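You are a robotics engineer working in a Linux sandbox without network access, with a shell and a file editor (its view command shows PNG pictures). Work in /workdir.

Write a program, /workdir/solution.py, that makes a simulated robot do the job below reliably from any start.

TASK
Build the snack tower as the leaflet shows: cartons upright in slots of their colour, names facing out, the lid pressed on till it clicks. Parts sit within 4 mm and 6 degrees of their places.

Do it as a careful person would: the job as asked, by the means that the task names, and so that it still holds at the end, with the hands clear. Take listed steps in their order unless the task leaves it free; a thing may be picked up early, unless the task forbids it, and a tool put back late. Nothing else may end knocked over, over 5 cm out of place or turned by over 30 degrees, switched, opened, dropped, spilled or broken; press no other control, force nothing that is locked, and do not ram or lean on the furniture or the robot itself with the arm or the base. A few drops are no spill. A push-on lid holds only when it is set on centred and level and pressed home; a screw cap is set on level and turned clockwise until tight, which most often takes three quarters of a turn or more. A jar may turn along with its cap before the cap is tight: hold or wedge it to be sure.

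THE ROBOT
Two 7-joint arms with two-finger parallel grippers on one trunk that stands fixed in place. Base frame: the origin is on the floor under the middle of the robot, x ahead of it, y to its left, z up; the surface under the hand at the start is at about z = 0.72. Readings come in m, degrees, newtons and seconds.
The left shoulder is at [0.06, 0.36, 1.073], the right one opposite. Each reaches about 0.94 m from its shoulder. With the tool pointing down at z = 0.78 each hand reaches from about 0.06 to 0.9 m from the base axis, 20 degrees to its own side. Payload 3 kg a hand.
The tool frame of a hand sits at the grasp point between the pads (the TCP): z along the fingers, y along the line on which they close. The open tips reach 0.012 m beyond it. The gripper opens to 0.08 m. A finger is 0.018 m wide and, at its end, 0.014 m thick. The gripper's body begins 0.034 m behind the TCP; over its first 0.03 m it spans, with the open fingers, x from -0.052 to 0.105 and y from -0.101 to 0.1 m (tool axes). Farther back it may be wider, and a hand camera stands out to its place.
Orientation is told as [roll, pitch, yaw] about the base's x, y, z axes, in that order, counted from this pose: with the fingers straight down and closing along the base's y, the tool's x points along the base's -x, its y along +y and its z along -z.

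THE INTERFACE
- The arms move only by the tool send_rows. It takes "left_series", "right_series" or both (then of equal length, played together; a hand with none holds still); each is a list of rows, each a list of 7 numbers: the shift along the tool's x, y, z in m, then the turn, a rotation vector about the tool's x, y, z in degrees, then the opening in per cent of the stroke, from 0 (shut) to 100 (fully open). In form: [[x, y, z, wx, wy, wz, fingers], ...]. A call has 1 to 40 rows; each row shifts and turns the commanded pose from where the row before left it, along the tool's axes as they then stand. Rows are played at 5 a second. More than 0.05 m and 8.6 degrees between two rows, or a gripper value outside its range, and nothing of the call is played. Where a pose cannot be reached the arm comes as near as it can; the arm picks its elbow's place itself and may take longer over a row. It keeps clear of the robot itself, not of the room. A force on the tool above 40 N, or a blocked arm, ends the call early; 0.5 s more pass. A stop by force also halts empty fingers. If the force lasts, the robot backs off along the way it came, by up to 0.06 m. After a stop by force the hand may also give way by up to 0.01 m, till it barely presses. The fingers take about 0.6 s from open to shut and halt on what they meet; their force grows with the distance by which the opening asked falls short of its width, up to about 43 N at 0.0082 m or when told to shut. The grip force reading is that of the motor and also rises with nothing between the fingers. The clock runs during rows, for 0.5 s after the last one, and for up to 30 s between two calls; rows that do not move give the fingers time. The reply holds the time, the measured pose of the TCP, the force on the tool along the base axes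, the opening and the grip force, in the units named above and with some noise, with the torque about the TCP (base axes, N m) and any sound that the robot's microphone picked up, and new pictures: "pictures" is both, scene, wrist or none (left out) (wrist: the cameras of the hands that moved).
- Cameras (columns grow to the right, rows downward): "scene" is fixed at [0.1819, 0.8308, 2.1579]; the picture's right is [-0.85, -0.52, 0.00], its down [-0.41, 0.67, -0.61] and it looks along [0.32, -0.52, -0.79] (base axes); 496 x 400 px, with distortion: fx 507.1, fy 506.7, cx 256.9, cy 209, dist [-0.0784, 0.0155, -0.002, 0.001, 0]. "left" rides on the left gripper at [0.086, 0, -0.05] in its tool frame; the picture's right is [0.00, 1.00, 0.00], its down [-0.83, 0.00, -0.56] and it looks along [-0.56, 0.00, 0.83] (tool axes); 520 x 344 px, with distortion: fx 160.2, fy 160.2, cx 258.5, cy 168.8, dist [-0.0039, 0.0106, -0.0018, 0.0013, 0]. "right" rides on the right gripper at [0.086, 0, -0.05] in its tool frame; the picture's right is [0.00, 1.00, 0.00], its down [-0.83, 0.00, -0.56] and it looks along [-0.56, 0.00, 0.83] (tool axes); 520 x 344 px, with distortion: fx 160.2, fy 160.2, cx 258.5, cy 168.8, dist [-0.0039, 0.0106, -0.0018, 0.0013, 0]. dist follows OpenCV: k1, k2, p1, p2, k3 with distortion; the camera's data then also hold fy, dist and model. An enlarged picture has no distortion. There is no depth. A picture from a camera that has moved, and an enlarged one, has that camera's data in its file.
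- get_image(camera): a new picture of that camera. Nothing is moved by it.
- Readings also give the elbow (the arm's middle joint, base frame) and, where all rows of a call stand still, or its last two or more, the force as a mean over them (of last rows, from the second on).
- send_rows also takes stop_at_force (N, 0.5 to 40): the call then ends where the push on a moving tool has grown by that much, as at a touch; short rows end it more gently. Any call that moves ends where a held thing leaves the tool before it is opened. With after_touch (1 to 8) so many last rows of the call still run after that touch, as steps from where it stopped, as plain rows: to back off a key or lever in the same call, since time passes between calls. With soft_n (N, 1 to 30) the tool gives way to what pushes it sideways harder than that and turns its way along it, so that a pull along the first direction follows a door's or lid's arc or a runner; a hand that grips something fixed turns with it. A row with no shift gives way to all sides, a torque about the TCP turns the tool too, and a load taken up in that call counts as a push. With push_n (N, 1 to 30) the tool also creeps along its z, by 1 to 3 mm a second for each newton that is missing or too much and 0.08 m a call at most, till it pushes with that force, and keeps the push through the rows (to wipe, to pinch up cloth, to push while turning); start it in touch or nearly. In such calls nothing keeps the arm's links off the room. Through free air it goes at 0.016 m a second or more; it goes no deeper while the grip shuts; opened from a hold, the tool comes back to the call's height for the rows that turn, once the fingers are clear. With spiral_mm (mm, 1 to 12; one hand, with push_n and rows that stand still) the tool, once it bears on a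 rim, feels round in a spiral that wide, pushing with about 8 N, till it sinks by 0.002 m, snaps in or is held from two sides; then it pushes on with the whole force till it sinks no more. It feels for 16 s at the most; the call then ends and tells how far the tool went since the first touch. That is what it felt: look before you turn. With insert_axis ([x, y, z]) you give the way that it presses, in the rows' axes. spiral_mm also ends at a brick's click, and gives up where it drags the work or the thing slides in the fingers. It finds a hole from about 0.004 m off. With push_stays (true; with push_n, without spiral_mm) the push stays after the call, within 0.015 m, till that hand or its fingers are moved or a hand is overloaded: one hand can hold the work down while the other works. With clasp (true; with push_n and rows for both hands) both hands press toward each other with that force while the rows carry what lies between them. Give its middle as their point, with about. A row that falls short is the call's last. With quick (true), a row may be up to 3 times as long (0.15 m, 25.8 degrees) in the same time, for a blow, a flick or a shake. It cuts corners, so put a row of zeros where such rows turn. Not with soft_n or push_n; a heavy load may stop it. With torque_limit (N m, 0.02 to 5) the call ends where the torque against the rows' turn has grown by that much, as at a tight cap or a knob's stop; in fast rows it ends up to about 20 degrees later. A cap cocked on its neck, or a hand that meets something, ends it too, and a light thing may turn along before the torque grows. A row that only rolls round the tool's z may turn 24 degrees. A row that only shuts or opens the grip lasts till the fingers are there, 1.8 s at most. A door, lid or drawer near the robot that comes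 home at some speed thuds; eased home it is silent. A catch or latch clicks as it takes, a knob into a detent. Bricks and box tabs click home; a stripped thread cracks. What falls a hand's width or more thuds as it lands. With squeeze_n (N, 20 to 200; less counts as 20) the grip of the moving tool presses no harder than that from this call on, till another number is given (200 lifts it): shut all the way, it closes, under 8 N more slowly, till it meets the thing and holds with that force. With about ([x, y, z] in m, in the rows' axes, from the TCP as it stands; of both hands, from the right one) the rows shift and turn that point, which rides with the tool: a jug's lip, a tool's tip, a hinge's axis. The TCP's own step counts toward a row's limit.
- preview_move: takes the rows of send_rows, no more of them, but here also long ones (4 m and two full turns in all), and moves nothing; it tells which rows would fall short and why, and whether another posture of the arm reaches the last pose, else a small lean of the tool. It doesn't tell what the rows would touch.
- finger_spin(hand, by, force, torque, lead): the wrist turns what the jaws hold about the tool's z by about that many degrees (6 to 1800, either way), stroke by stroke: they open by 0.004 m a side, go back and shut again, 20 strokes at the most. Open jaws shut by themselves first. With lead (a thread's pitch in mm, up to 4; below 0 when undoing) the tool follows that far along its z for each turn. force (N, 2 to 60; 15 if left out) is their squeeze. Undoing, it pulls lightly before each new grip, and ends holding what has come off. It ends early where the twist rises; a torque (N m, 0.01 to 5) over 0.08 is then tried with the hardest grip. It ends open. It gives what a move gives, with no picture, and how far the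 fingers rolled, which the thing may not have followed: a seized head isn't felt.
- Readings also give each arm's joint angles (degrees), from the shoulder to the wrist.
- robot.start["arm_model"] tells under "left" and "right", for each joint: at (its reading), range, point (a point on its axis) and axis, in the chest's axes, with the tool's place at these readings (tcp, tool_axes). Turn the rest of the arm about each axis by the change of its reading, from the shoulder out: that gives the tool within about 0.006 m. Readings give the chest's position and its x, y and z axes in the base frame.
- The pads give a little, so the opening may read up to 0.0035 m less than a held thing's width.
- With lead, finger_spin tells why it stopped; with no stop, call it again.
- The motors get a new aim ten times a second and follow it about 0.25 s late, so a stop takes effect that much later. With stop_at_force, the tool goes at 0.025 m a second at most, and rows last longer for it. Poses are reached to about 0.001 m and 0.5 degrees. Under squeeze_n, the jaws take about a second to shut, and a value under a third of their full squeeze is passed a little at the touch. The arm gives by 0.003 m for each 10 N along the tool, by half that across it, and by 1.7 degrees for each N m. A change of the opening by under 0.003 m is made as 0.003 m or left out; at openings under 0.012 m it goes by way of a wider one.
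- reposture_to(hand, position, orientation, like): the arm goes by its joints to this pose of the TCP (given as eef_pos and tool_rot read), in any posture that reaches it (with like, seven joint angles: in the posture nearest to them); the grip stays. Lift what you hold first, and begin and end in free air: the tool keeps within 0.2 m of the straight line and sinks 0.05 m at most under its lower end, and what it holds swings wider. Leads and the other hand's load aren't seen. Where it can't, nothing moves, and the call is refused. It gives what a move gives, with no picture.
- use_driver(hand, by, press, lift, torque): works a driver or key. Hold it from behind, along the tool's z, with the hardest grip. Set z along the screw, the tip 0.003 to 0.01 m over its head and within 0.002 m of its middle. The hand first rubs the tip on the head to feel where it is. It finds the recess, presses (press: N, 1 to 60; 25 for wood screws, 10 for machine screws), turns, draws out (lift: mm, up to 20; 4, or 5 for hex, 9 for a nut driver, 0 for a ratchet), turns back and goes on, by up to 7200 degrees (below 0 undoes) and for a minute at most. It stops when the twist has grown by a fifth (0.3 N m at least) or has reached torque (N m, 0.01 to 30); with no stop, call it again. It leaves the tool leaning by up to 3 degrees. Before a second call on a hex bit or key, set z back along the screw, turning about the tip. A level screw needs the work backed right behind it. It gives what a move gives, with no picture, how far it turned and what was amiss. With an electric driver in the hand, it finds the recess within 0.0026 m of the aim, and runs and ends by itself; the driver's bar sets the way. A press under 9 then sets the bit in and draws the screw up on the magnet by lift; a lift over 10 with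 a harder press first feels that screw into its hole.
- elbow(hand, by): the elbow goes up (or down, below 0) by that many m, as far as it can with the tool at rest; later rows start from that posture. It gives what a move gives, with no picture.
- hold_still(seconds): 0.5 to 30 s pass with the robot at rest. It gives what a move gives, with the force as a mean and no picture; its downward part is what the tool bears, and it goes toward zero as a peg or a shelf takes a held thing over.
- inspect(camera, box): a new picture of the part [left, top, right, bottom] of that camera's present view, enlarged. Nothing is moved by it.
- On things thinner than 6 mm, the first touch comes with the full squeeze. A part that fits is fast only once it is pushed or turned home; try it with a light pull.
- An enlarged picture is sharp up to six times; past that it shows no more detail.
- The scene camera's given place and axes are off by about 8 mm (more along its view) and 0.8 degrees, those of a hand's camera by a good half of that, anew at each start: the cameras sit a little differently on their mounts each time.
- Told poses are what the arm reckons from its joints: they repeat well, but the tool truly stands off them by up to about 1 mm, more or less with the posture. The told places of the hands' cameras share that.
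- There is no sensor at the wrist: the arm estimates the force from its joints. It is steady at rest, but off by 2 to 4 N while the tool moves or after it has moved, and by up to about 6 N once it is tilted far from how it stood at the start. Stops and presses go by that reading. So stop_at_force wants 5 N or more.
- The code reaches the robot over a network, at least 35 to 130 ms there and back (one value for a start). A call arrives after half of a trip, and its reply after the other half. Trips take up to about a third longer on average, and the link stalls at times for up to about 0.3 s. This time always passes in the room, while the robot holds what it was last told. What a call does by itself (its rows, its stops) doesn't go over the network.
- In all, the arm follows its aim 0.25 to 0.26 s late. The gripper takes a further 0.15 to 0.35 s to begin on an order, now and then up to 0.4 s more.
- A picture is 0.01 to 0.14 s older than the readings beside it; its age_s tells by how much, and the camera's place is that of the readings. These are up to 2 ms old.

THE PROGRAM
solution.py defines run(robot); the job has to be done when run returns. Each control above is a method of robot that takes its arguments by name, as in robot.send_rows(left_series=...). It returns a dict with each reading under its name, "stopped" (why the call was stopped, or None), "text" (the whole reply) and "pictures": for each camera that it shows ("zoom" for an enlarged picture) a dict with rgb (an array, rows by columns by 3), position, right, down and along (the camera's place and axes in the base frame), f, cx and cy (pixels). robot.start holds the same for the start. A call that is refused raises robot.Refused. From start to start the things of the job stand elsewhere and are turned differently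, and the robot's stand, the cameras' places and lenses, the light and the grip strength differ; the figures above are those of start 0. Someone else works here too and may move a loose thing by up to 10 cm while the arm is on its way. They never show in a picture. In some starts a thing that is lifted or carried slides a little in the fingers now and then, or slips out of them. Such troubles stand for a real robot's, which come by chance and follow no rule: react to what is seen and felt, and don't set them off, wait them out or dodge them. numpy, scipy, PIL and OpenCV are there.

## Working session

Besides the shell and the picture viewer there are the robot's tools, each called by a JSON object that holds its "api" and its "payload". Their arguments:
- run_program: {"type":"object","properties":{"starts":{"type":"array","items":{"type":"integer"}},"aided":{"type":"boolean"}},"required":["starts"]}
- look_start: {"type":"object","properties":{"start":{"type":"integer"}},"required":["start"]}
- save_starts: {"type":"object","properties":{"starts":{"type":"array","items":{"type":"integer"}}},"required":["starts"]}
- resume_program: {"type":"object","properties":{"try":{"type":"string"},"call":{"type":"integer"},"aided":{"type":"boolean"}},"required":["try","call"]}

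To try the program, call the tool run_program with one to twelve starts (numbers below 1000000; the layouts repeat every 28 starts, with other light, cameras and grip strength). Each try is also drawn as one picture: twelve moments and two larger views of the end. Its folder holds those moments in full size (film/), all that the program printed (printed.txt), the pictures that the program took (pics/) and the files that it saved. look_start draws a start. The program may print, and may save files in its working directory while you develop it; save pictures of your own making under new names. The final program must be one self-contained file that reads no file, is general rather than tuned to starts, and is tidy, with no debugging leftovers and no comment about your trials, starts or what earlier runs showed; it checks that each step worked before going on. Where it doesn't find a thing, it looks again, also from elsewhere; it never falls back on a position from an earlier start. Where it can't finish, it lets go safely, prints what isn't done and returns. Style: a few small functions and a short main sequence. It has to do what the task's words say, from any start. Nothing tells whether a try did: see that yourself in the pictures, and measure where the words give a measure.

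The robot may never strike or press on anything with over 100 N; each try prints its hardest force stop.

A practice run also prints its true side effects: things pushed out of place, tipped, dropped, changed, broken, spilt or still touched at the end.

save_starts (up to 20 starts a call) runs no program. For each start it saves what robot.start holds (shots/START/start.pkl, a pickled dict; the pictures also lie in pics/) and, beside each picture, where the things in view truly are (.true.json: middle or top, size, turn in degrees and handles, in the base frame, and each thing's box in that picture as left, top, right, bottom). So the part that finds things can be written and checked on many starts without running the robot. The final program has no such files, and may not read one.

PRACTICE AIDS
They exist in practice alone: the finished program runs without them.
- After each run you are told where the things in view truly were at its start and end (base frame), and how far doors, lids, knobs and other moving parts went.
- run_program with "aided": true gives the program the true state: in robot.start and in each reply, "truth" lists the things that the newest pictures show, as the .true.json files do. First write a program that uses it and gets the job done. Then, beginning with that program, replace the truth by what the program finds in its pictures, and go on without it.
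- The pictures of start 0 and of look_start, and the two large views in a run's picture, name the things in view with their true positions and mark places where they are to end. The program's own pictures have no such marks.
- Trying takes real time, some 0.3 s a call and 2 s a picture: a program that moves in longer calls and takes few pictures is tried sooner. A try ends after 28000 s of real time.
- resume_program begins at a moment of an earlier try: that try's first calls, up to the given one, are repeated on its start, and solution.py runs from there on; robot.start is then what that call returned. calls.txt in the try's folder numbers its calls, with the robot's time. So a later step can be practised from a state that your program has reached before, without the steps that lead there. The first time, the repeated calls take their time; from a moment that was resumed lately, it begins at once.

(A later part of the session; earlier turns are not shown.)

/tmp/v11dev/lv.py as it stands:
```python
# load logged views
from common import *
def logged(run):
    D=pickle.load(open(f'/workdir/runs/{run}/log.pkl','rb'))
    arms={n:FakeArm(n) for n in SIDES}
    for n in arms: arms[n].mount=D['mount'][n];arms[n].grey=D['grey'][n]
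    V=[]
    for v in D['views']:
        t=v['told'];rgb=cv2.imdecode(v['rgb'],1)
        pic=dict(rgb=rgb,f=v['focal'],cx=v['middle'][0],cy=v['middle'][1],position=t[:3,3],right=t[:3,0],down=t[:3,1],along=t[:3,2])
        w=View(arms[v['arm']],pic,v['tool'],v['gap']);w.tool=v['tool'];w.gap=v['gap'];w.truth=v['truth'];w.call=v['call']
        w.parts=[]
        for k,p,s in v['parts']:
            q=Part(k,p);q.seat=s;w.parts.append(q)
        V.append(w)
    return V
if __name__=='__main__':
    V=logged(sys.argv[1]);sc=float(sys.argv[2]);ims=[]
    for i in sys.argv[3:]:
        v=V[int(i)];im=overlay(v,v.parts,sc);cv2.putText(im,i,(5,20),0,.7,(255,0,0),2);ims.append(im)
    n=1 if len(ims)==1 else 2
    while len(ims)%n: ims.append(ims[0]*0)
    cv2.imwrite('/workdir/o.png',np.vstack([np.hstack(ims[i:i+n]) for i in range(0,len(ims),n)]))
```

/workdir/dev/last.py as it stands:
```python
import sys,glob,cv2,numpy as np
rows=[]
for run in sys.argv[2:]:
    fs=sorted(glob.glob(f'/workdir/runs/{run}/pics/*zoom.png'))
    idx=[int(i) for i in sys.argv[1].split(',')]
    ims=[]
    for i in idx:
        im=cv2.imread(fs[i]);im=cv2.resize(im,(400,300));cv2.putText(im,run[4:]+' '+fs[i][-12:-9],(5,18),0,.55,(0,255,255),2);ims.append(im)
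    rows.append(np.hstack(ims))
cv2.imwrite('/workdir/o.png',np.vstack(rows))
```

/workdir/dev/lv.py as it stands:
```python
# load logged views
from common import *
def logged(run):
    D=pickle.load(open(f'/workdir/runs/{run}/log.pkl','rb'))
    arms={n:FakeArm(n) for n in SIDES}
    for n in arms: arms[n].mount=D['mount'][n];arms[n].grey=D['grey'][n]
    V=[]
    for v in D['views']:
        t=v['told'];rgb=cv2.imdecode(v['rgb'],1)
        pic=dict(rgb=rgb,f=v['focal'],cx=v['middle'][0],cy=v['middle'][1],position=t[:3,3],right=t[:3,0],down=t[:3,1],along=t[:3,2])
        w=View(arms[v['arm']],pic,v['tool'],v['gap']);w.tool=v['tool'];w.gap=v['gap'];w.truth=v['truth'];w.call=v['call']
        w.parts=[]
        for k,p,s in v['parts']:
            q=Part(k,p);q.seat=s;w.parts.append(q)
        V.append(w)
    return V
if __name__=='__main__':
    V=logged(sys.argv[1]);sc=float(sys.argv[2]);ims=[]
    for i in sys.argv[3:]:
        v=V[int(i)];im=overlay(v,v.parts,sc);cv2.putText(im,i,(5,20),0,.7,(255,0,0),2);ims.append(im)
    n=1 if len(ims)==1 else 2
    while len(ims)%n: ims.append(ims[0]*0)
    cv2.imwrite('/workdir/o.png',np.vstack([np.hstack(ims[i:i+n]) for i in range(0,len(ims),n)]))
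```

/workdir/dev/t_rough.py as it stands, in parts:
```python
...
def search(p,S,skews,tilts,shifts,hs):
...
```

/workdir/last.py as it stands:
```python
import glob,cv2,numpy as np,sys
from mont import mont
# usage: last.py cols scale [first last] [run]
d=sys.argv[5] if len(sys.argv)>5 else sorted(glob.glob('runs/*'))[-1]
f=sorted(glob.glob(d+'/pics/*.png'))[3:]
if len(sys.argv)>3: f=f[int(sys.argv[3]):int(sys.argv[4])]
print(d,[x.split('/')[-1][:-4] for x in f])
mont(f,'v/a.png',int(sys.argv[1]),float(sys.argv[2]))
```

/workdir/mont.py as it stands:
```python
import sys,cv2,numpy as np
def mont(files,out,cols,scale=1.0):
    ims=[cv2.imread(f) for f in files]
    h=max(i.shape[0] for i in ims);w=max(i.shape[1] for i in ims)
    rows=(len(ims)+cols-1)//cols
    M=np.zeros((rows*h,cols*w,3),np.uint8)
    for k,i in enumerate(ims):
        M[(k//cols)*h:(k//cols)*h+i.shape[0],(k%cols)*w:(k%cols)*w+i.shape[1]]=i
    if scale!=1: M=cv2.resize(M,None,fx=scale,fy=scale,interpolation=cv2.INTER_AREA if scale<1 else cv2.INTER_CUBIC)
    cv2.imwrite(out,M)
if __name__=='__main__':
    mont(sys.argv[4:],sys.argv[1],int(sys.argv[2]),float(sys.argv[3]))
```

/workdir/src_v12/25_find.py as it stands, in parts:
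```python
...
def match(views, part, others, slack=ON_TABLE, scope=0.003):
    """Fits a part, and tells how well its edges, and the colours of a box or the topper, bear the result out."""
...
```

{"api": "run_program", "payload": {"starts": [310,311,312,313,314,315,316,317,318,319,320,333]}}

```text
start 310: the program ran to its end; ended at 800 s after 373 calls; force stops 0; side effects: none; picture: runs/081_start310/film.png
truly, at the start (base frame, m): large round tier middle [0.746, 0.08, 0.731], turned -90.0 degrees; yellow wafer carton middle [0.691, 0.209, 0.764], turned -2.0 degrees; green cracker carton middle [0.53, 0.341, 0.764], turned 26.0 degrees; yellow wafer carton middle [0.607, 0.223, 0.764], turned -1.0 degrees; green cracker carton middle [0.572, 0.167, 0.764], turned 21.0 degrees; yellow wafer carton middle [0.784, 0.317, 0.764], turned 124.0 degrees; green cracker carton middle [0.627, 0.307, 0.764], turned -132.0 degrees; gold square column middle [0.828, 0.235, 0.771], turned -19.0 degrees; small round tier middle [0.77, -0.149, 0.762], turned -10.0 degrees; purple sweet carton middle [0.553, 0.022, 0.755], turned 14.0 degrees; purple sweet carton middle [0.789, -0.051, 0.755], turned 172.0 degrees; purple sweet carton middle [0.509, 0.1, 0.755], turned -175.0 degrees; purple sweet carton middle [0.611, -0.276, 0.755], turned -110.0 degrees; pink thank-you topper middle [0.626, -0.195, 0.78], turned -90.0 degrees; round lid with gold knob middle [0.597, -0.077, 0.738], turned -90.0 degrees; banknote on a skewer middle [0.602, -0.35, 0.849], turned -90.0 degrees
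truly, at the end (base frame, m): large round tier middle [0.746, 0.08, 0.731], turned -90.0 degrees; yellow wafer carton middle [0.788, 0.137, 0.77], turned 150.0 degrees; green cracker carton middle [0.82, 0.081, 0.77], turned 91.0 degrees; yellow wafer carton middle [0.69, 0.08, 0.77], turned -90.0 degrees; green cracker carton middle [0.722, 0.023, 0.77], turned -31.0 degrees; yellow wafer carton middle [0.788, 0.025, 0.77], turned 30.0 degrees; green cracker carton middle [0.722, 0.137, 0.77], turned -150.0 degrees; gold square column middle [0.755, 0.08, 0.777], turned 180.0 degrees; small round tier middle [0.755, 0.08, 0.858], turned -89.0 degrees; purple sweet carton middle [0.756, 0.042, 0.857], turned 0.0 degrees; purple sweet carton middle [0.716, 0.08, 0.857], turned -89.0 degrees; purple sweet carton middle [0.755, 0.12, 0.857], turned -180.0 degrees; purple sweet carton middle [0.794, 0.08, 0.857], turned 91.0 degrees; pink thank-you topper middle [0.755, 0.081, 0.96], turned -89.0 degrees; round lid with gold knob middle [0.755, 0.08, 0.912], turned -138.0 degrees; banknote on a skewer middle [0.542, -0.395, 0.849], turned -90.0 degrees
Looking again: stopped in row 7 (left hand): the held thing left the tool; the commanded pose is now the measured one
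The tower is built.
real 1058s cpu 148s views 93

start 311: the program ran to its end; ended at 610 s after 320 calls; force stops 0; side effects: none; picture: runs/081_start311/film.png
truly, at the start (base frame, m): large round tier middle [0.755, -0.103, 0.731], turned -3.0 degrees; yellow wafer carton middle [0.577, 0.124, 0.764], turned -70.0 degrees; green cracker carton middle [0.649, 0.103, 0.764], turned 68.0 degrees; yellow wafer carton middle [0.802, 0.049, 0.764], turned -63.0 degrees; green cracker carton middle [0.583, 0.05, 0.764], turned 101.0 degrees; yellow wafer carton middle [0.599, -0.109, 0.764], turned 38.0 degrees; green cracker carton middle [0.894, 0.102, 0.764], turned 62.0 degrees; gold square column middle [0.609, -0.19, 0.771], turned -107.0 degrees; small round tier middle [0.79, -0.41, 0.762], turned 165.0 degrees; purple sweet carton middle [0.807, -0.241, 0.755], turned -22.0 degrees; purple sweet carton middle [0.741, -0.253, 0.755], turned -25.0 degrees; purple sweet carton middle [0.669, -0.428, 0.755], turned -46.0 degrees; purple sweet carton middle [0.809, -0.298, 0.755], turned -166.0 degrees; pink thank-you topper middle [0.626, -0.395, 0.78], turned -90.0 degrees; round lid with gold knob middle [0.607, -0.288, 0.738], turned -90.0 degrees; banknote on a skewer middle [0.602, -0.55, 0.849], turned -90.0 degrees
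truly, at the end (base frame, m): large round tier middle [0.755, -0.103, 0.731], turned -3.0 degrees; yellow wafer carton middle [0.752, -0.16, 0.77], turned -2.0 degrees; green cracker carton middle [0.811, -0.13, 0.77], turned 58.0 degrees; yellow wafer carton middle [0.7, -0.058, 0.77], turned -123.0 degrees; green cracker carton middle [0.759, -0.031, 0.77], turned 177.0 degrees; yellow wafer carton middle [0.813, -0.065, 0.77], turned 117.0 degrees; green cracker carton middle [0.698, -0.124, 0.77], turned -63.0 degrees; gold square column middle [0.756, -0.095, 0.777], turned 177.0 degrees; small round tier middle [0.756, -0.095, 0.858], turned 87.0 degrees; purple sweet carton middle [0.754, -0.134, 0.857], turned -3.0 degrees; purple sweet carton middle [0.796, -0.097, 0.857], turned 87.0 degrees; purple sweet carton middle [0.718, -0.093, 0.857], turned -93.0 degrees; purple sweet carton middle [0.758, -0.057, 0.857], turned 177.0 degrees; pink thank-you topper middle [0.758, -0.095, 0.96], turned -3.0 degrees; round lid with gold knob middle [0.756, -0.095, 0.912], turned -49.0 degrees; banknote on a skewer middle [0.542, -0.595, 0.849], turned -90.0 degrees
The tower is built.
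real 866s cpu 46s views 81

start 312: the program ran to its end; ended at 666 s after 327 calls; force stops 0; side effects: none; picture: runs/081_start312/film.png
truly, at the start (base frame, m): large round tier middle [0.708, -0.035, 0.731], turned -91.0 degrees; yellow wafer carton middle [0.602, 0.165, 0.764], turned 45.0 degrees; green cracker carton middle [0.481, -0.162, 0.764], turned -50.0 degrees; yellow wafer carton middle [0.491, 0.225, 0.764], turned 22.0 degrees; green cracker carton middle [0.587, 0.091, 0.764], turned 175.0 degrees; yellow wafer carton middle [0.478, 0.121, 0.764], turned 83.0 degrees; green cracker carton middle [0.759, 0.113, 0.764], turned 47.0 degrees; gold square column middle [0.561, 0.019, 0.771], turned 69.0 degrees; small round tier middle [0.728, -0.294, 0.762], turned -70.0 degrees; purple sweet carton middle [0.487, -0.087, 0.755], turned 100.0 degrees; purple sweet carton middle [0.669, -0.426, 0.755], turned -13.0 degrees; purple sweet carton middle [0.48, -0.325, 0.755], turned -119.0 degrees; purple sweet carton middle [0.614, -0.299, 0.755], turned -76.0 degrees; pink thank-you topper middle [0.576, -0.345, 0.78], turned -90.0 degrees; round lid with gold knob middle [0.578, -0.205, 0.738], turned -91.0 degrees; banknote on a skewer middle [0.552, -0.5, 0.849], turned -90.0 degrees
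truly, at the end (base frame, m): large round tier middle [0.708, -0.035, 0.731], turned -91.0 degrees; yellow wafer carton middle [0.748, -0.093, 0.77], turned 28.0 degrees; green cracker carton middle [0.686, 0.022, 0.77], turned -151.0 degrees; yellow wafer carton middle [0.652, -0.034, 0.77], turned -92.0 degrees; green cracker carton middle [0.782, -0.037, 0.77], turned 88.0 degrees; yellow wafer carton middle [0.751, 0.02, 0.77], turned 149.0 degrees; green cracker carton middle [0.683, -0.091, 0.77], turned -31.0 degrees; gold square column middle [0.717, -0.035, 0.777], turned -1.0 degrees; small round tier middle [0.718, -0.035, 0.858], turned 179.0 degrees; purple sweet carton middle [0.719, 0.004, 0.857], turned 179.0 degrees; purple sweet carton middle [0.678, -0.034, 0.857], turned -90.0 degrees; purple sweet carton middle [0.757, -0.036, 0.857], turned 89.0 degrees; purple sweet carton middle [0.717, -0.074, 0.857], turned -1.0 degrees; pink thank-you topper middle [0.717, -0.036, 0.96], turned -92.0 degrees; round lid with gold knob middle [0.718, -0.035, 0.912], turned 176.0 degrees; banknote on a skewer middle [0.492, -0.545, 0.849], turned -90.0 degrees
Looking again: stopped in row 4 (right hand): the held thing left the tool; the commanded pose is now the measured one
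The tower is built.
real 868s cpu 49s views 81

start 313: the program ran to its end; ended at 643 s after 315 calls; force stops 0; side effects: none; picture: runs/081_start313/film.png
truly, at the start (base frame, m): large round tier middle [0.696, -0.02, 0.731], turned -90.0 degrees; yellow wafer carton middle [0.531, 0.183, 0.764], turned -41.0 degrees; green cracker carton middle [0.47, 0.0, 0.764], turned 50.0 degrees; yellow wafer carton middle [0.778, 0.108, 0.764], turned -11.0 degrees; green cracker carton middle [0.737, 0.217, 0.764], turned -141.0 degrees; yellow wafer carton middle [0.494, 0.072, 0.764], turned 127.0 degrees; green cracker carton middle [0.555, -0.014, 0.764], turned -36.0 degrees; gold square column middle [0.667, 0.22, 0.771], turned 81.0 degrees; small round tier middle [0.699, -0.27, 0.762], turned -101.0 degrees; purple sweet carton middle [0.606, 0.11, 0.755], turned -43.0 degrees; purple sweet carton middle [0.746, -0.162, 0.755], turned 155.0 degrees; purple sweet carton middle [0.517, -0.263, 0.755], turned 8.0 degrees; purple sweet carton middle [0.519, -0.38, 0.755], turned 22.0 degrees; pink thank-you topper middle [0.576, -0.295, 0.78], turned -90.0 degrees; round lid with gold knob middle [0.519, -0.135, 0.738], turned 2.0 degrees; banknote on a skewer middle [0.552, -0.45, 0.849], turned -90.0 degrees
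truly, at the end (base frame, m): large round tier middle [0.696, -0.02, 0.731], turned -90.0 degrees; yellow wafer carton middle [0.737, 0.036, 0.77], turned 152.0 degrees; green cracker carton middle [0.672, -0.077, 0.77], turned -30.0 degrees; yellow wafer carton middle [0.639, -0.02, 0.77], turned -89.0 degrees; green cracker carton middle [0.672, 0.037, 0.77], turned -149.0 degrees; yellow wafer carton middle [0.737, -0.075, 0.77], turned 30.0 degrees; green cracker carton middle [0.771, -0.02, 0.77], turned 90.0 degrees; gold square column middle [0.705, -0.02, 0.777], turned 90.0 degrees; small round tier middle [0.704, -0.02, 0.858], turned 90.0 degrees; purple sweet carton middle [0.705, -0.059, 0.857], turned 0.0 degrees; purple sweet carton middle [0.743, -0.02, 0.857], turned 90.0 degrees; purple sweet carton middle [0.665, -0.02, 0.857], turned -90.0 degrees; purple sweet carton middle [0.704, 0.018, 0.857], turned 180.0 degrees; pink thank-you topper middle [0.705, -0.02, 0.96], turned -90.0 degrees; round lid with gold knob middle [0.704, -0.02, 0.912], turned -44.0 degrees; banknote on a skewer middle [0.492, -0.495, 0.849], turned -90.0 degrees
The tower is built.
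real 864s cpu 50s views 78

start 314: the program ran to its end; ended at 760 s after 358 calls; force stops 0; side effects: none; picture: runs/081_start314/film.png
truly, at the start (base frame, m): large round tier middle [0.776, -0.003, 0.731], turned 90.0 degrees; yellow wafer carton middle [0.571, -0.143, 0.764], turned -21.0 degrees; green cracker carton middle [0.54, -0.218, 0.764], turned -86.0 degrees; yellow wafer carton middle [0.624, 0.007, 0.764], turned -142.0 degrees; green cracker carton middle [0.589, 0.16, 0.764], turned 72.0 degrees; yellow wafer carton middle [0.801, 0.171, 0.764], turned -26.0 degrees; green cracker carton middle [0.776, -0.154, 0.764], turned -157.0 degrees; gold square column middle [0.604, -0.062, 0.771], turned -96.0 degrees; small round tier middle [0.909, -0.419, 0.762], turned -165.0 degrees; purple sweet carton middle [0.715, -0.438, 0.755], turned 39.0 degrees; purple sweet carton middle [0.684, -0.158, 0.755], turned 106.0 degrees; purple sweet carton middle [0.623, -0.483, 0.755], turned 1.0 degrees; purple sweet carton middle [0.803, -0.247, 0.755], turned -133.0 degrees; pink thank-you topper middle [0.676, -0.395, 0.78], turned -90.0 degrees; round lid with gold knob middle [0.639, -0.265, 0.738], turned -102.0 degrees; banknote on a skewer middle [0.652, -0.55, 0.849], turned -90.0 degrees
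truly, at the end (base frame, m): large round tier middle [0.747, -0.042, 0.731], turned 91.0 degrees; yellow wafer carton middle [0.804, -0.041, 0.77], turned 91.0 degrees; green cracker carton middle [0.674, -0.043, 0.77], turned -88.0 degrees; yellow wafer carton middle [0.707, -0.1, 0.77], turned -29.0 degrees; green cracker carton middle [0.77, 0.014, 0.77], turned 151.0 degrees; yellow wafer carton middle [0.706, 0.013, 0.77], turned -149.0 degrees; green cracker carton middle [0.772, -0.099, 0.77], turned 31.0 degrees; gold square column middle [0.739, -0.042, 0.777], turned -89.0 degrees; small round tier middle [0.739, -0.042, 0.858], turned 178.0 degrees; purple sweet carton middle [0.778, -0.044, 0.857], turned 88.0 degrees; purple sweet carton middle [0.737, -0.081, 0.857], turned -2.0 degrees; purple sweet carton middle [0.699, -0.041, 0.857], turned -92.0 degrees; purple sweet carton middle [0.74, -0.003, 0.857], turned 178.0 degrees; pink thank-you topper middle [0.738, -0.043, 0.96], turned 88.0 degrees; round lid with gold knob middle [0.739, -0.042, 0.912], turned 30.0 degrees; banknote on a skewer middle [0.592, -0.595, 0.849], turned -90.0 degrees
Looking again: the small tier does not sit right
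Looking again: stopped in row 4 (right hand): the held thing left the tool; the commanded pose is now the measured one
The tower is built.
real 964s cpu 58s views 92

start 315: the program ran to its end; ended at 576 s after 292 calls; force stops 0; side effects: none; picture: runs/081_start315/film.png
truly, at the start (base frame, m): large round tier middle [0.696, -0.07, 0.731], turned -90.0 degrees; yellow wafer carton middle [0.654, 0.176, 0.764], turned 108.0 degrees; green cracker carton middle [0.606, 0.17, 0.764], turned -89.0 degrees; yellow wafer carton middle [0.517, 0.083, 0.764], turned -135.0 degrees; green cracker carton middle [0.605, 0.061, 0.764], turned 164.0 degrees; yellow wafer carton middle [0.759, 0.167, 0.764], turned -33.0 degrees; green cracker carton middle [0.743, 0.067, 0.764], turned 30.0 degrees; gold square column middle [0.514, -0.001, 0.771], turned -21.0 degrees; small round tier middle [0.76, -0.4, 0.762], turned 95.0 degrees; purple sweet carton middle [0.466, -0.104, 0.755], turned -10.0 degrees; purple sweet carton middle [0.549, -0.095, 0.755], turned -7.0 degrees; purple sweet carton middle [0.475, -0.162, 0.755], turned 105.0 degrees; purple sweet carton middle [0.479, -0.359, 0.755], turned -90.0 degrees; pink thank-you topper middle [0.576, -0.345, 0.78], turned -90.0 degrees; round lid with gold knob middle [0.574, -0.226, 0.738], turned -91.0 degrees; banknote on a skewer middle [0.552, -0.5, 0.849], turned -90.0 degrees
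truly, at the end (base frame, m): large round tier middle [0.696, -0.07, 0.731], turned -90.0 degrees; yellow wafer carton middle [0.737, -0.127, 0.77], turned 30.0 degrees; green cracker carton middle [0.673, -0.126, 0.77], turned -31.0 degrees; yellow wafer carton middle [0.737, -0.014, 0.77], turned 150.0 degrees; green cracker carton middle [0.769, -0.07, 0.77], turned 90.0 degrees; yellow wafer carton middle [0.64, -0.07, 0.77], turned -89.0 degrees; green cracker carton middle [0.673, -0.014, 0.77], turned -150.0 degrees; gold square column middle [0.705, -0.07, 0.777], turned -90.0 degrees; small round tier middle [0.705, -0.07, 0.858], turned -1.0 degrees; purple sweet carton middle [0.705, -0.109, 0.857], turned -1.0 degrees; purple sweet carton middle [0.667, -0.069, 0.857], turned -91.0 degrees; purple sweet carton middle [0.705, -0.031, 0.857], turned 179.0 degrees; purple sweet carton middle [0.745, -0.07, 0.857], turned 89.0 degrees; pink thank-you topper middle [0.706, -0.07, 0.96], turned -92.0 degrees; round lid with gold knob middle [0.705, -0.07, 0.912], turned -140.0 degrees; banknote on a skewer middle [0.492, -0.545, 0.849], turned -90.0 degrees
The tower is built.
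real 812s cpu 48s views 72

start 316: the program ran to its end; ended at 625 s after 323 calls; force stops 0; side effects: none; picture: runs/081_start316/film.png
truly, at the start (base frame, m): large round tier middle [0.798, -0.102, 0.731], turned -92.0 degrees; yellow wafer carton middle [0.568, -0.304, 0.764], turned 129.0 degrees; green cracker carton middle [0.589, -0.115, 0.764], turned -40.0 degrees; yellow wafer carton middle [0.578, 0.049, 0.764], turned 115.0 degrees; green cracker carton middle [0.66, 0.049, 0.764], turned -32.0 degrees; yellow wafer carton middle [0.718, 0.168, 0.764], turned -51.0 degrees; green cracker carton middle [0.853, 0.119, 0.764], turned 106.0 degrees; gold square column middle [0.768, 0.043, 0.771], turned -136.0 degrees; small round tier middle [0.826, -0.373, 0.762], turned -90.0 degrees; purple sweet carton middle [0.578, 0.117, 0.755], turned -101.0 degrees; purple sweet carton middle [0.584, -0.38, 0.755], turned 116.0 degrees; purple sweet carton middle [0.695, -0.505, 0.755], turned -18.0 degrees; purple sweet carton middle [0.721, -0.391, 0.755], turned -161.0 degrees; pink thank-you topper middle [0.676, -0.395, 0.78], turned -90.0 degrees; round lid with gold knob middle [0.686, -0.286, 0.738], turned -99.0 degrees; banknote on a skewer middle [0.652, -0.55, 0.849], turned -90.0 degrees
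truly, at the end (base frame, m): large round tier middle [0.753, -0.103, 0.731], turned -92.0 degrees; yellow wafer carton middle [0.792, -0.161, 0.77], turned 28.0 degrees; green cracker carton middle [0.727, -0.158, 0.77], turned -32.0 degrees; yellow wafer carton middle [0.796, -0.048, 0.77], turned 148.0 degrees; green cracker carton middle [0.826, -0.105, 0.77], turned 88.0 degrees; yellow wafer carton middle [0.697, -0.1, 0.77], turned -93.0 degrees; green cracker carton middle [0.731, -0.046, 0.77], turned -152.0 degrees; gold square column middle [0.761, -0.103, 0.777], turned -3.0 degrees; small round tier middle [0.761, -0.103, 0.858], turned 177.0 degrees; purple sweet carton middle [0.722, -0.101, 0.857], turned -93.0 degrees; purple sweet carton middle [0.759, -0.142, 0.857], turned -1.0 degrees; pink thank-you topper middle [0.761, -0.103, 0.96], turned -92.0 degrees; round lid with gold knob middle [0.761, -0.103, 0.912], turned 167.0 degrees; banknote on a skewer middle [0.592, -0.595, 0.849], turned -90.0 degrees; banknote on a skewer middle [0.652, -0.55, 0.849], turned -90.0 degrees; banknote on a skewer middle [0.712, -0.595, 0.849], turned -90.0 degrees
The tower is built.
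real 868s cpu 54s views 82

start 317: the program ran to its end; ended at 909 s after 422 calls; force stops 0; side effects: none; picture: runs/081_start317/film.png
truly, at the start (base frame, m): large round tier middle [0.796, 0.03, 0.731], turned -90.0 degrees; yellow wafer carton middle [0.529, 0.101, 0.764], turned 72.0 degrees; green cracker carton middle [0.596, 0.173, 0.764], turned 112.0 degrees; yellow wafer carton middle [0.613, -0.036, 0.764], turned 168.0 degrees; green cracker carton middle [0.716, 0.242, 0.764], turned 154.0 degrees; yellow wafer carton middle [0.854, 0.182, 0.764], turned 132.0 degrees; green cracker carton middle [0.78, 0.307, 0.764], turned -165.0 degrees; gold square column middle [0.658, 0.037, 0.771], turned 4.0 degrees; small round tier middle [0.824, -0.242, 0.762], turned -8.0 degrees; purple sweet carton middle [0.585, 0.069, 0.755], turned 69.0 degrees; purple sweet carton middle [0.585, -0.234, 0.755], turned -30.0 degrees; purple sweet carton middle [0.546, -0.074, 0.755], turned 94.0 degrees; purple sweet carton middle [0.634, -0.319, 0.755], turned 118.0 degrees; pink thank-you topper middle [0.676, -0.245, 0.78], turned -90.0 degrees; round lid with gold knob middle [0.661, -0.13, 0.738], turned -83.0 degrees; banknote on a skewer middle [0.652, -0.4, 0.849], turned -90.0 degrees
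truly, at the end (base frame, m): large round tier middle [0.722, 0.031, 0.731], turned -90.0 degrees; yellow wafer carton middle [0.764, -0.025, 0.77], turned 31.0 degrees; green cracker carton middle [0.699, -0.026, 0.77], turned -29.0 degrees; yellow wafer carton middle [0.667, 0.031, 0.77], turned -90.0 degrees; green cracker carton middle [0.698, 0.086, 0.77], turned -149.0 degrees; yellow wafer carton middle [0.762, 0.087, 0.77], turned 150.0 degrees; green cracker carton middle [0.797, 0.031, 0.77], turned 91.0 degrees; gold square column middle [0.731, 0.031, 0.777], turned -91.0 degrees; small round tier middle [0.731, 0.031, 0.858], turned 177.0 degrees; purple sweet carton middle [0.692, 0.033, 0.857], turned -93.0 degrees; purple sweet carton middle [0.73, -0.008, 0.857], turned -3.0 degrees; purple sweet carton middle [0.77, 0.029, 0.857], turned 87.0 degrees; purple sweet carton middle [0.732, 0.07, 0.857], turned 177.0 degrees; pink thank-you topper middle [0.73, 0.032, 0.96], turned -92.0 degrees; round lid with gold knob middle [0.731, 0.031, 0.912], turned 3.0 degrees; banknote on a skewer middle [0.592, -0.445, 0.849], turned -90.0 degrees
Looking again: stopped in row 13 (left hand): the held thing left the tool; the commanded pose is now the measured one
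Looking again: the green is not where it was
The tower is built.
real 1169s cpu 194s views 108

start 318: the program ran to its end; ended at 627 s after 315 calls; force stops 0; side effects: none; picture: runs/081_start318/film.png
truly, at the start (base frame, m): large round tier middle [0.752, -0.079, 0.731], turned -9.0 degrees; yellow wafer carton middle [0.587, 0.007, 0.764], turned 144.0 degrees; green cracker carton middle [0.722, 0.179, 0.764], turned -90.0 degrees; yellow wafer carton middle [0.791, 0.112, 0.764], turned -163.0 degrees; green cracker carton middle [0.516, -0.212, 0.764], turned -112.0 degrees; yellow wafer carton middle [0.58, 0.139, 0.764], turned -52.0 degrees; green cracker carton middle [0.529, -0.124, 0.764], turned 140.0 degrees; gold square column middle [0.52, -0.018, 0.771], turned 146.0 degrees; small round tier middle [0.773, -0.368, 0.762], turned -16.0 degrees; purple sweet carton middle [0.603, -0.145, 0.755], turned -1.0 degrees; purple sweet carton middle [0.598, -0.087, 0.755], turned 157.0 degrees; purple sweet carton middle [0.507, -0.292, 0.755], turned -131.0 degrees; purple sweet carton middle [0.533, -0.395, 0.755], turned -10.0 degrees; pink thank-you topper middle [0.626, -0.395, 0.78], turned -90.0 degrees; round lid with gold knob middle [0.622, -0.263, 0.738], turned -89.0 degrees; banknote on a skewer middle [0.602, -0.55, 0.849], turned -90.0 degrees
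truly, at the end (base frame, m): large round tier middle [0.752, -0.079, 0.731], turned -9.0 degrees; yellow wafer carton middle [0.743, -0.135, 0.77], turned -10.0 degrees; green cracker carton middle [0.764, -0.007, 0.77], turned 171.0 degrees; yellow wafer carton middle [0.702, -0.029, 0.77], turned -128.0 degrees; green cracker carton middle [0.692, -0.094, 0.77], turned -67.0 degrees; yellow wafer carton middle [0.814, -0.047, 0.77], turned 111.0 degrees; green cracker carton middle [0.803, -0.11, 0.77], turned 51.0 degrees; gold square column middle [0.753, -0.07, 0.777], turned 171.0 degrees; small round tier middle [0.754, -0.07, 0.858], turned -98.0 degrees; purple sweet carton middle [0.716, -0.064, 0.857], turned -98.0 degrees; purple sweet carton middle [0.792, -0.076, 0.857], turned 82.0 degrees; purple sweet carton middle [0.76, -0.032, 0.857], turned 172.0 degrees; purple sweet carton middle [0.748, -0.109, 0.857], turned -9.0 degrees; pink thank-you topper middle [0.755, -0.07, 0.96], turned -7.0 degrees; round lid with gold knob middle [0.754, -0.07, 0.912], turned -10.0 degrees; banknote on a skewer middle [0.542, -0.595, 0.849], turned -90.0 degrees
The tower is built.
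real 833s cpu 42s views 77

start 319: the program ran to its end; ended at 615 s after 315 calls; force stops 0; side effects: none; picture: runs/081_start319/film.png
truly, at the start (base frame, m): large round tier middle [0.746, 0.03, 0.731], turned -90.0 degrees; yellow wafer carton middle [0.753, -0.155, 0.764], turned 77.0 degrees; green cracker carton middle [0.586, 0.187, 0.764], turned 48.0 degrees; yellow wafer carton middle [0.533, -0.036, 0.764], turned 156.0 degrees; green cracker carton middle [0.787, 0.171, 0.764], turned 100.0 degrees; yellow wafer carton middle [0.702, 0.172, 0.764], turned 123.0 degrees; green cracker carton middle [0.659, 0.273, 0.764], turned -109.0 degrees; gold square column middle [0.8, 0.281, 0.771], turned -95.0 degrees; small round tier middle [0.736, -0.265, 0.762], turned -176.0 degrees; purple sweet carton middle [0.568, -0.277, 0.755], turned -53.0 degrees; purple sweet carton middle [0.547, 0.025, 0.755], turned 126.0 degrees; purple sweet carton middle [0.604, -0.038, 0.755], turned 81.0 degrees; purple sweet carton middle [0.577, 0.083, 0.755], turned 168.0 degrees; pink thank-you topper middle [0.626, -0.245, 0.78], turned -90.0 degrees; round lid with gold knob middle [0.649, -0.128, 0.738], turned -89.0 degrees; banknote on a skewer middle [0.602, -0.4, 0.849], turned -90.0 degrees
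truly, at the end (base frame, m): large round tier middle [0.717, 0.03, 0.731], turned -90.0 degrees; yellow wafer carton middle [0.758, -0.026, 0.77], turned 30.0 degrees; green cracker carton middle [0.791, 0.03, 0.77], turned 89.0 degrees; yellow wafer carton middle [0.661, 0.03, 0.77], turned -90.0 degrees; green cracker carton middle [0.694, 0.086, 0.77], turned -150.0 degrees; yellow wafer carton middle [0.758, 0.087, 0.77], turned 150.0 degrees; green cracker carton middle [0.693, -0.027, 0.77], turned -30.0 degrees; gold square column middle [0.726, 0.03, 0.777], turned 90.0 degrees; small round tier middle [0.726, 0.03, 0.858], turned 90.0 degrees; purple sweet carton middle [0.687, 0.03, 0.857], turned -90.0 degrees; purple sweet carton middle [0.727, -0.008, 0.857], turned 0.0 degrees; purple sweet carton middle [0.765, 0.031, 0.857], turned 90.0 degrees; purple sweet carton middle [0.726, 0.069, 0.857], turned -180.0 degrees; pink thank-you topper middle [0.726, 0.031, 0.96], turned -91.0 degrees; round lid with gold knob middle [0.726, 0.03, 0.912], turned 45.0 degrees; banknote on a skewer middle [0.542, -0.445, 0.849], turned -90.0 degrees
The tower is built.
real 828s cpu 52s views 77

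start 320: the program ran to its end; ended at 589 s after 303 calls; force stops 0; side effects: none; picture: runs/081_start320/film.png
truly, at the start (base frame, m): large round tier middle [0.732, 0.009, 0.731], turned -84.0 degrees; yellow wafer carton middle [0.514, 0.012, 0.764], turned 71.0 degrees; green cracker carton middle [0.56, 0.01, 0.764], turned 91.0 degrees; yellow wafer carton middle [0.494, -0.166, 0.764], turned 175.0 degrees; green cracker carton middle [0.78, 0.216, 0.764], turned 78.0 degrees; yellow wafer carton middle [0.549, 0.121, 0.764], turned 159.0 degrees; green cracker carton middle [0.663, 0.181, 0.764], turned 172.0 degrees; gold square column middle [0.763, 0.15, 0.771], turned -9.0 degrees; small round tier middle [0.782, -0.328, 0.762], turned 102.0 degrees; purple sweet carton middle [0.524, -0.079, 0.755], turned 52.0 degrees; purple sweet carton middle [0.584, 0.213, 0.755], turned -81.0 degrees; purple sweet carton middle [0.785, -0.212, 0.755], turned 39.0 degrees; purple sweet carton middle [0.522, -0.234, 0.755], turned -160.0 degrees; pink thank-you topper middle [0.626, -0.295, 0.78], turned -90.0 degrees; round lid with gold knob middle [0.62, -0.168, 0.738], turned -83.0 degrees; banknote on a skewer middle [0.602, -0.45, 0.849], turned -90.0 degrees
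truly, at the end (base frame, m): large round tier middle [0.732, 0.009, 0.731], turned -84.0 degrees; yellow wafer carton middle [0.767, 0.07, 0.77], turned 156.0 degrees; green cracker carton middle [0.714, -0.049, 0.77], turned -24.0 degrees; yellow wafer carton middle [0.675, 0.003, 0.77], turned -84.0 degrees; green cracker carton middle [0.805, 0.016, 0.77], turned 96.0 degrees; yellow wafer carton middle [0.778, -0.043, 0.77], turned 36.0 degrees; green cracker carton middle [0.702, 0.062, 0.77], turned -144.0 degrees; gold square column middle [0.74, 0.01, 0.777], turned -175.0 degrees; small round tier middle [0.741, 0.01, 0.858], turned -176.0 degrees; purple sweet carton middle [0.702, 0.008, 0.857], turned -86.0 degrees; purple sweet carton middle [0.78, 0.014, 0.857], turned 94.0 degrees; purple sweet carton middle [0.744, -0.029, 0.857], turned 4.0 degrees; pink thank-you topper middle [0.74, 0.011, 0.96], turned -87.0 degrees; round lid with gold knob middle [0.741, 0.01, 0.912], turned 9.0 degrees; banknote on a skewer middle [0.542, -0.495, 0.849], turned -90.0 degrees; banknote on a skewer middle [0.602, -0.45, 0.849], turned -90.0 degrees
The tower is built.
real 811s cpu 46s views 74

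start 333: the program ran to its end; ended at 626 s after 320 calls; force stops 0; side effects: none; picture: runs/081_start333/film.png
truly, at the start (base frame, m): large round tier middle [0.675, 0.038, 0.731], turned -86.0 degrees; yellow wafer carton middle [0.725, 0.273, 0.764], turned -12.0 degrees; green cracker carton middle [0.511, 0.193, 0.764], turned 73.0 degrees; yellow wafer carton middle [0.676, 0.19, 0.764], turned -31.0 degrees; green cracker carton middle [0.51, 0.273, 0.764], turned -167.0 degrees; yellow wafer carton middle [0.429, 0.256, 0.764], turned -80.0 degrees; green cracker carton middle [0.596, 0.204, 0.764], turned 115.0 degrees; gold square column middle [0.477, 0.0, 0.771], turned 20.0 degrees; small round tier middle [0.664, -0.286, 0.762], turned -4.0 degrees; purple sweet carton middle [0.522, 0.12, 0.755], turned -26.0 degrees; purple sweet carton middle [0.497, 0.064, 0.755], turned -73.0 degrees; purple sweet carton middle [0.549, -0.319, 0.755], turned -34.0 degrees; purple sweet carton middle [0.466, -0.275, 0.755], turned -152.0 degrees; pink thank-you topper middle [0.576, -0.245, 0.78], turned -90.0 degrees; round lid with gold knob middle [0.524, -0.135, 0.738], turned -84.0 degrees; banknote on a skewer middle [0.672, -0.4, 0.849], turned -90.0 degrees
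truly, at the end (base frame, m): large round tier middle [0.675, 0.038, 0.731], turned -86.0 degrees; yellow wafer carton middle [0.719, -0.015, 0.77], turned 33.0 degrees; green cracker carton middle [0.654, -0.02, 0.77], turned -26.0 degrees; yellow wafer carton middle [0.619, 0.035, 0.77], turned -86.0 degrees; green cracker carton middle [0.648, 0.092, 0.77], turned -146.0 degrees; yellow wafer carton middle [0.712, 0.097, 0.77], turned 154.0 degrees; green cracker carton middle [0.748, 0.044, 0.77], turned 94.0 degrees; gold square column middle [0.684, 0.039, 0.777], turned 4.0 degrees; small round tier middle [0.684, 0.039, 0.858], turned -86.0 degrees; purple sweet carton middle [0.687, 0.0, 0.857], turned 4.0 degrees; purple sweet carton middle [0.645, 0.036, 0.857], turned -85.0 degrees; purple sweet carton middle [0.723, 0.042, 0.857], turned 94.0 degrees; pink thank-you topper middle [0.683, 0.04, 0.96], turned -86.0 degrees; round lid with gold knob middle [0.684, 0.039, 0.912], turned -128.0 degrees; banknote on a skewer middle [0.492, -0.445, 0.849], turned -90.0 degrees; banknote on a skewer middle [0.552, -0.4, 0.849], turned -90.0 degrees
The tower is built.
real 806s cpu 44s views 76
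```

```bash
cd /workdir && cp final_v12.py solution.py && python3 dev/last.py -11,-9 081_start316 081_start320 081_start333 && grep -h "fit put_in purple" runs/081_start3{16,20,33}/log.txt | cut -c1-90; grep -B14 "RAISED.*sit right" runs/081_start314/log.txt | cut -c1-170; grep -B6 "RAISED.*green" runs/081_start317/log.txt | cut -c1-170;  grep -h "fit put_in" runs/081*/log.txt | sed 's/small tier/small/' | awk '{print $4,$5}' | sort -k2 -n | head -5
```

```text
 416.7     fit put_in purple 0.86 [-0.1 -0.4 -0.1 | -0.2 0.5 0.2] 
 444.2     fit put_in purple 0.92 [0.3 -0.0 -0.3 | 0.2 -0.1 0.2] 
 493.3     fit put_in purple 0.96 [0.2 0.2 -0.4 | -0.6 -0.1 1.5] 
 539.8     fit put_in purple 0.94 [-0.4 0.2 -0.2 | 0.3 0.2 -0.4] 
 403.3     fit put_in purple 0.88 [-0.1 0.5 -0.4 | -0.4 0.2 -0.1] 
 443.0     fit put_in purple 0.94 [-0.1 0.6 -0.5 | -0.5 0.3 -0.6] 
 472.6     fit put_in purple 0.87 [-0.5 -0.6 -0.3 | 0.3 -0.1 2.6] 
 504.3     fit put_in purple 0.96 [0.3 0.5 -0.2 | 0.1 -0.0 0.2] 
 413.2     fit put_in purple 0.92 [0.1 0.4 -0.3 | -0.4 -0.3 0.4] 
 445.2     fit put_in purple 0.94 [-0.0 0.3 -0.2 | 0.3 -0.1 -0.1] 
 472.7     fit put_in purple 0.94 [-0.1 0.5 -0.3 | -0.8 -0.7 -0.4] 
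 539.9     fit put_in purple 1.00 [0.2 0.3 -0.3 | -0.9 -0.4 -0.9] 
 374.2 take small tier cost 1.6 side -1 tilt 20 w26 (0.9089 -0.4177 0.7200 y15.3 t0.0) -> 0 (0.7385 -0.0415 0.8160 y0.8 t0.0) call 168
 389.8   view 45 call 171 right (0.9091 -0.4208 0.8271 y165.1 t20.0) gap 0.0373 elb 8 aimerr [-0.0 0.0 0.0 | 0.0 -0.0 -0.0]
 389.8     fit confirm small tier 0.91 [-0.8 -0.8 0.0 | 0.0 0.0 0.2] 
 395.1 put_in call 174
 400.7   view 46 call 176 right (0.7371 0.0481 0.9268 y151.0 t20.0) gap 0.0259 elb 2 aimerr [-0.5 0.8 -0.8 | 0.2 -0.0 -0.1]
 400.7     fit measure_load small tier 0.94 [0.5 -0.1 -0.4 | -0.3 -0.2 -0.1] 
 400.7     hold change [0.5 -0.1 -0.4 | -0.3 -0.2 -0.1] 
 400.7     fit confirm column 0.71 [-2.4 2.2 0.0 | 0.0 0.0 5.2] 
 404.7   view 47 call 179 right (0.7355 -0.0445 0.9065 y156.1 t19.5) gap 0.0259 elb 1 aimerr [-0.3 0.4 -0.2 | -0.1 -0.1 -0.0]
 404.7     fit measure_load small tier 0.92 [-0.3 -0.2 -0.6 | 0.1 -0.0 0.0] 
 404.7     hold change [-0.3 -0.2 -0.6 | 0.1 -0.0 0.0] 
 408.4     !call 181 right stopped: stopped in row 7 (right hand): the force on the tool changed by as much as was asked; the commanded pose now lies on the row's line, a
 416.3   view 48 call 188 right (0.7357 -0.0438 0.9227 y156.0 t20.2) gap 0.0317 elb 1 aimerr [-0.3 -0.1 0.1 | -0.1 0.0 -0.0]
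 416.3     fit put_in small tier 0.93 [1.3 -1.6 -0.2 | -0.4 0.2 -7.4] 
 416.3 RAISED Surprise the small tier does not sit right
 442.0 put_down call 182
 445.1   view 50 call 184 left (0.7497 0.2717 0.7760 y-90.1 t15.2) gap 0.0187 elb 46 aimerr [-0.2 -0.2 -0.1 | -0.2 0.1 0.1]
 445.1     fit measure_load green 1.00 [1.8 -0.3 0.7 | 0.0 -0.9 0.2] 
 445.1     hold change [1.8 -0.3 0.7 | 0.0 -0.9 0.2] 
 451.4   view 51 call 189 left (0.7498 0.2715 0.7914 y-90.1 t14.2) gap 0.0307 elb 48 aimerr [0.1 0.0 0.0 | -0.1 0.0 0.1]
 451.4     fit confirm green 0.72 [0.0 -0.7 0.2 | -0.4 -0.0 0.0] 
 451.4 RAISED Surprise the green is not where it was
purple 0.67
yellow 0.67
yellow 0.67
yellow 0.67
yellow 0.68
```

View /workdir/o.png

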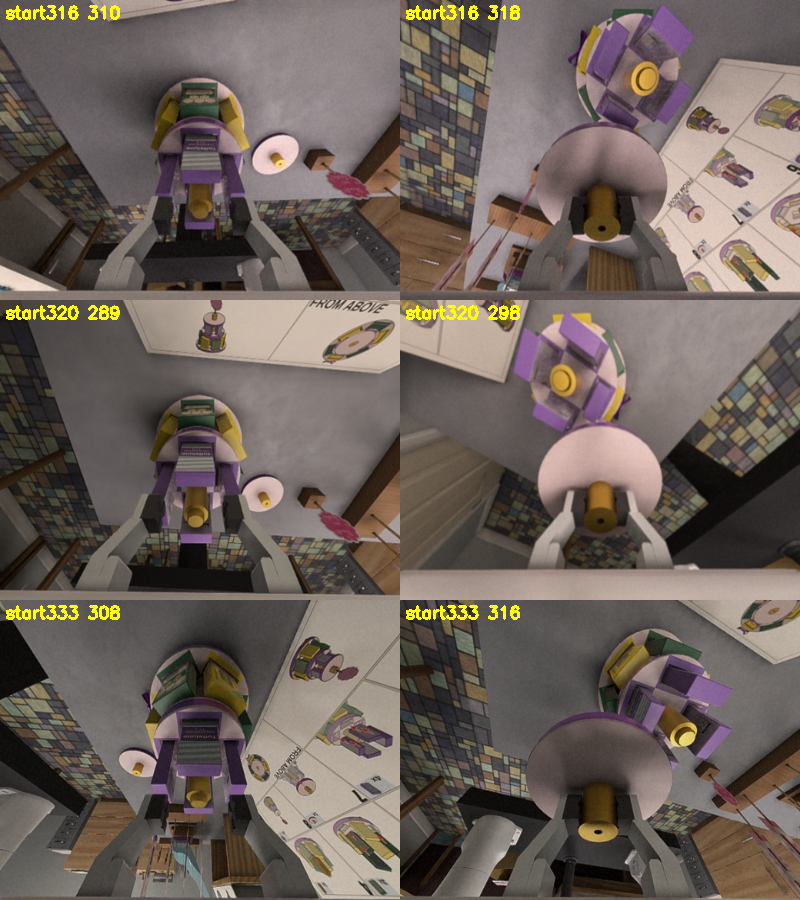

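```bash
cd /workdir && python3 - <<'E'
import glob,re,numpy as np,collections
R=collections.defaultdict(list)
for f in sorted(glob.glob('runs/0[3-8]*/log.txt')):
    step='';first=False
    for l in open(f):
        m=re.match(r'\s*[\d.]+ (take|put_in|put_down|survey|withdraw|empty_hands) ?(\w+)?',l)
        if m:
            step=m[1]
            if step=='take': kind=m[2]
        m=re.search(r'view (\d+)',l)
        if m: v=int(m[1])
        m=re.search(r'fit confirm ([a-z ]+) ([\d.]+|nan) \[(.*?)\]',l)
        if m and step=='put_in':
            d=np.array(m[3].replace('|','').split(),float);R[m[1]].append((round(np.hypot(*d[:2]),1),abs(d[5]),float(m[2]),f[5:-8],v))
for k,v in R.items():
    a=np.array([x[:3] for x in v]);print(k,len(v),'shift',np.percentile(a[:,0],[50,90,99,100]),'yaw',np.percentile(a[:,1],[50,90,99,100]),'share',np.nanpercentile(a[:,2],[0,5,50]))
    for x in sorted(v,key=lambda x:-x[0]/2-x[1]/3)[:6]: print('   ',*x)
E
cd dev && python3 lv.py 081_start314 2 46
```

```text
large tier 379 shift [0.5   1.1   1.744 2.3  ] yaw [0.1 0.2 0.4 0.6] share [0.66 0.71 0.88]
    2.3 0.6 0.79 033_start92 41
    2.0 0.1 0.7 067_start12 46
    1.9 0.2 0.95 034_start84 25
    1.9 0.0 0.89 067_start12 38
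    1.7 0.2 0.97 033_start84 25
    1.6 0.2 0.95 034_start84 21
column 53 shift [0.6   1.5   2.624 3.3  ] yaw [0.5   1.38  4.004 5.2  ] share [0.66 0.68 0.81]
    3.3 5.2 0.71 081_start314 46
    1.5 2.9 0.9 036_start19 52
    2.0 1.2 0.83 033_start95 68
    1.9 0.6 0.82 033_start85 46
    1.2 1.4 0.68 067_start9 102
    0.8 1.7 0.74 031_start61 61
small tier 257 shift [0.6  1.3  2.22 3.1 ] yaw [0.2   0.6   1.444 2.3  ] share [0.61 0.78 0.91]
    2.6 1.4 0.83 051_start197 21
    3.1 0.6 0.72 051_start197 28
    2.5 0.9 0.61 051_start197 39
    1.9 0.8 0.65 051_start197 35
    2.0 0.5 0.8 033_start86 62
    1.4 1.4 0.94 081_start317 95
lid 126 shift [0.4  1.05 1.4  1.6 ] yaw [0.2 0.5 2.8 6.5] share [0.7  0.77 0.96]
    1.1 6.5 0.93 067_start26 117
    0.6 3.5 0.93 067_start26 118
    1.6 0.2 0.96 055_start172 81
    1.4 0.5 0.87 043_start42 116
    1.3 0.5 0.86 043_start42 36
    1.4 0.3 0.96 033_start92 76
purple 2 shift [0.6  1.   1.09 1.1 ] yaw [0.75  1.19  1.289 1.3  ] share [0.68   0.6915 0.795 ]
    1.1 0.2 0.68 037_start48 75
    0.1 1.3 0.91 081_start318 47
```

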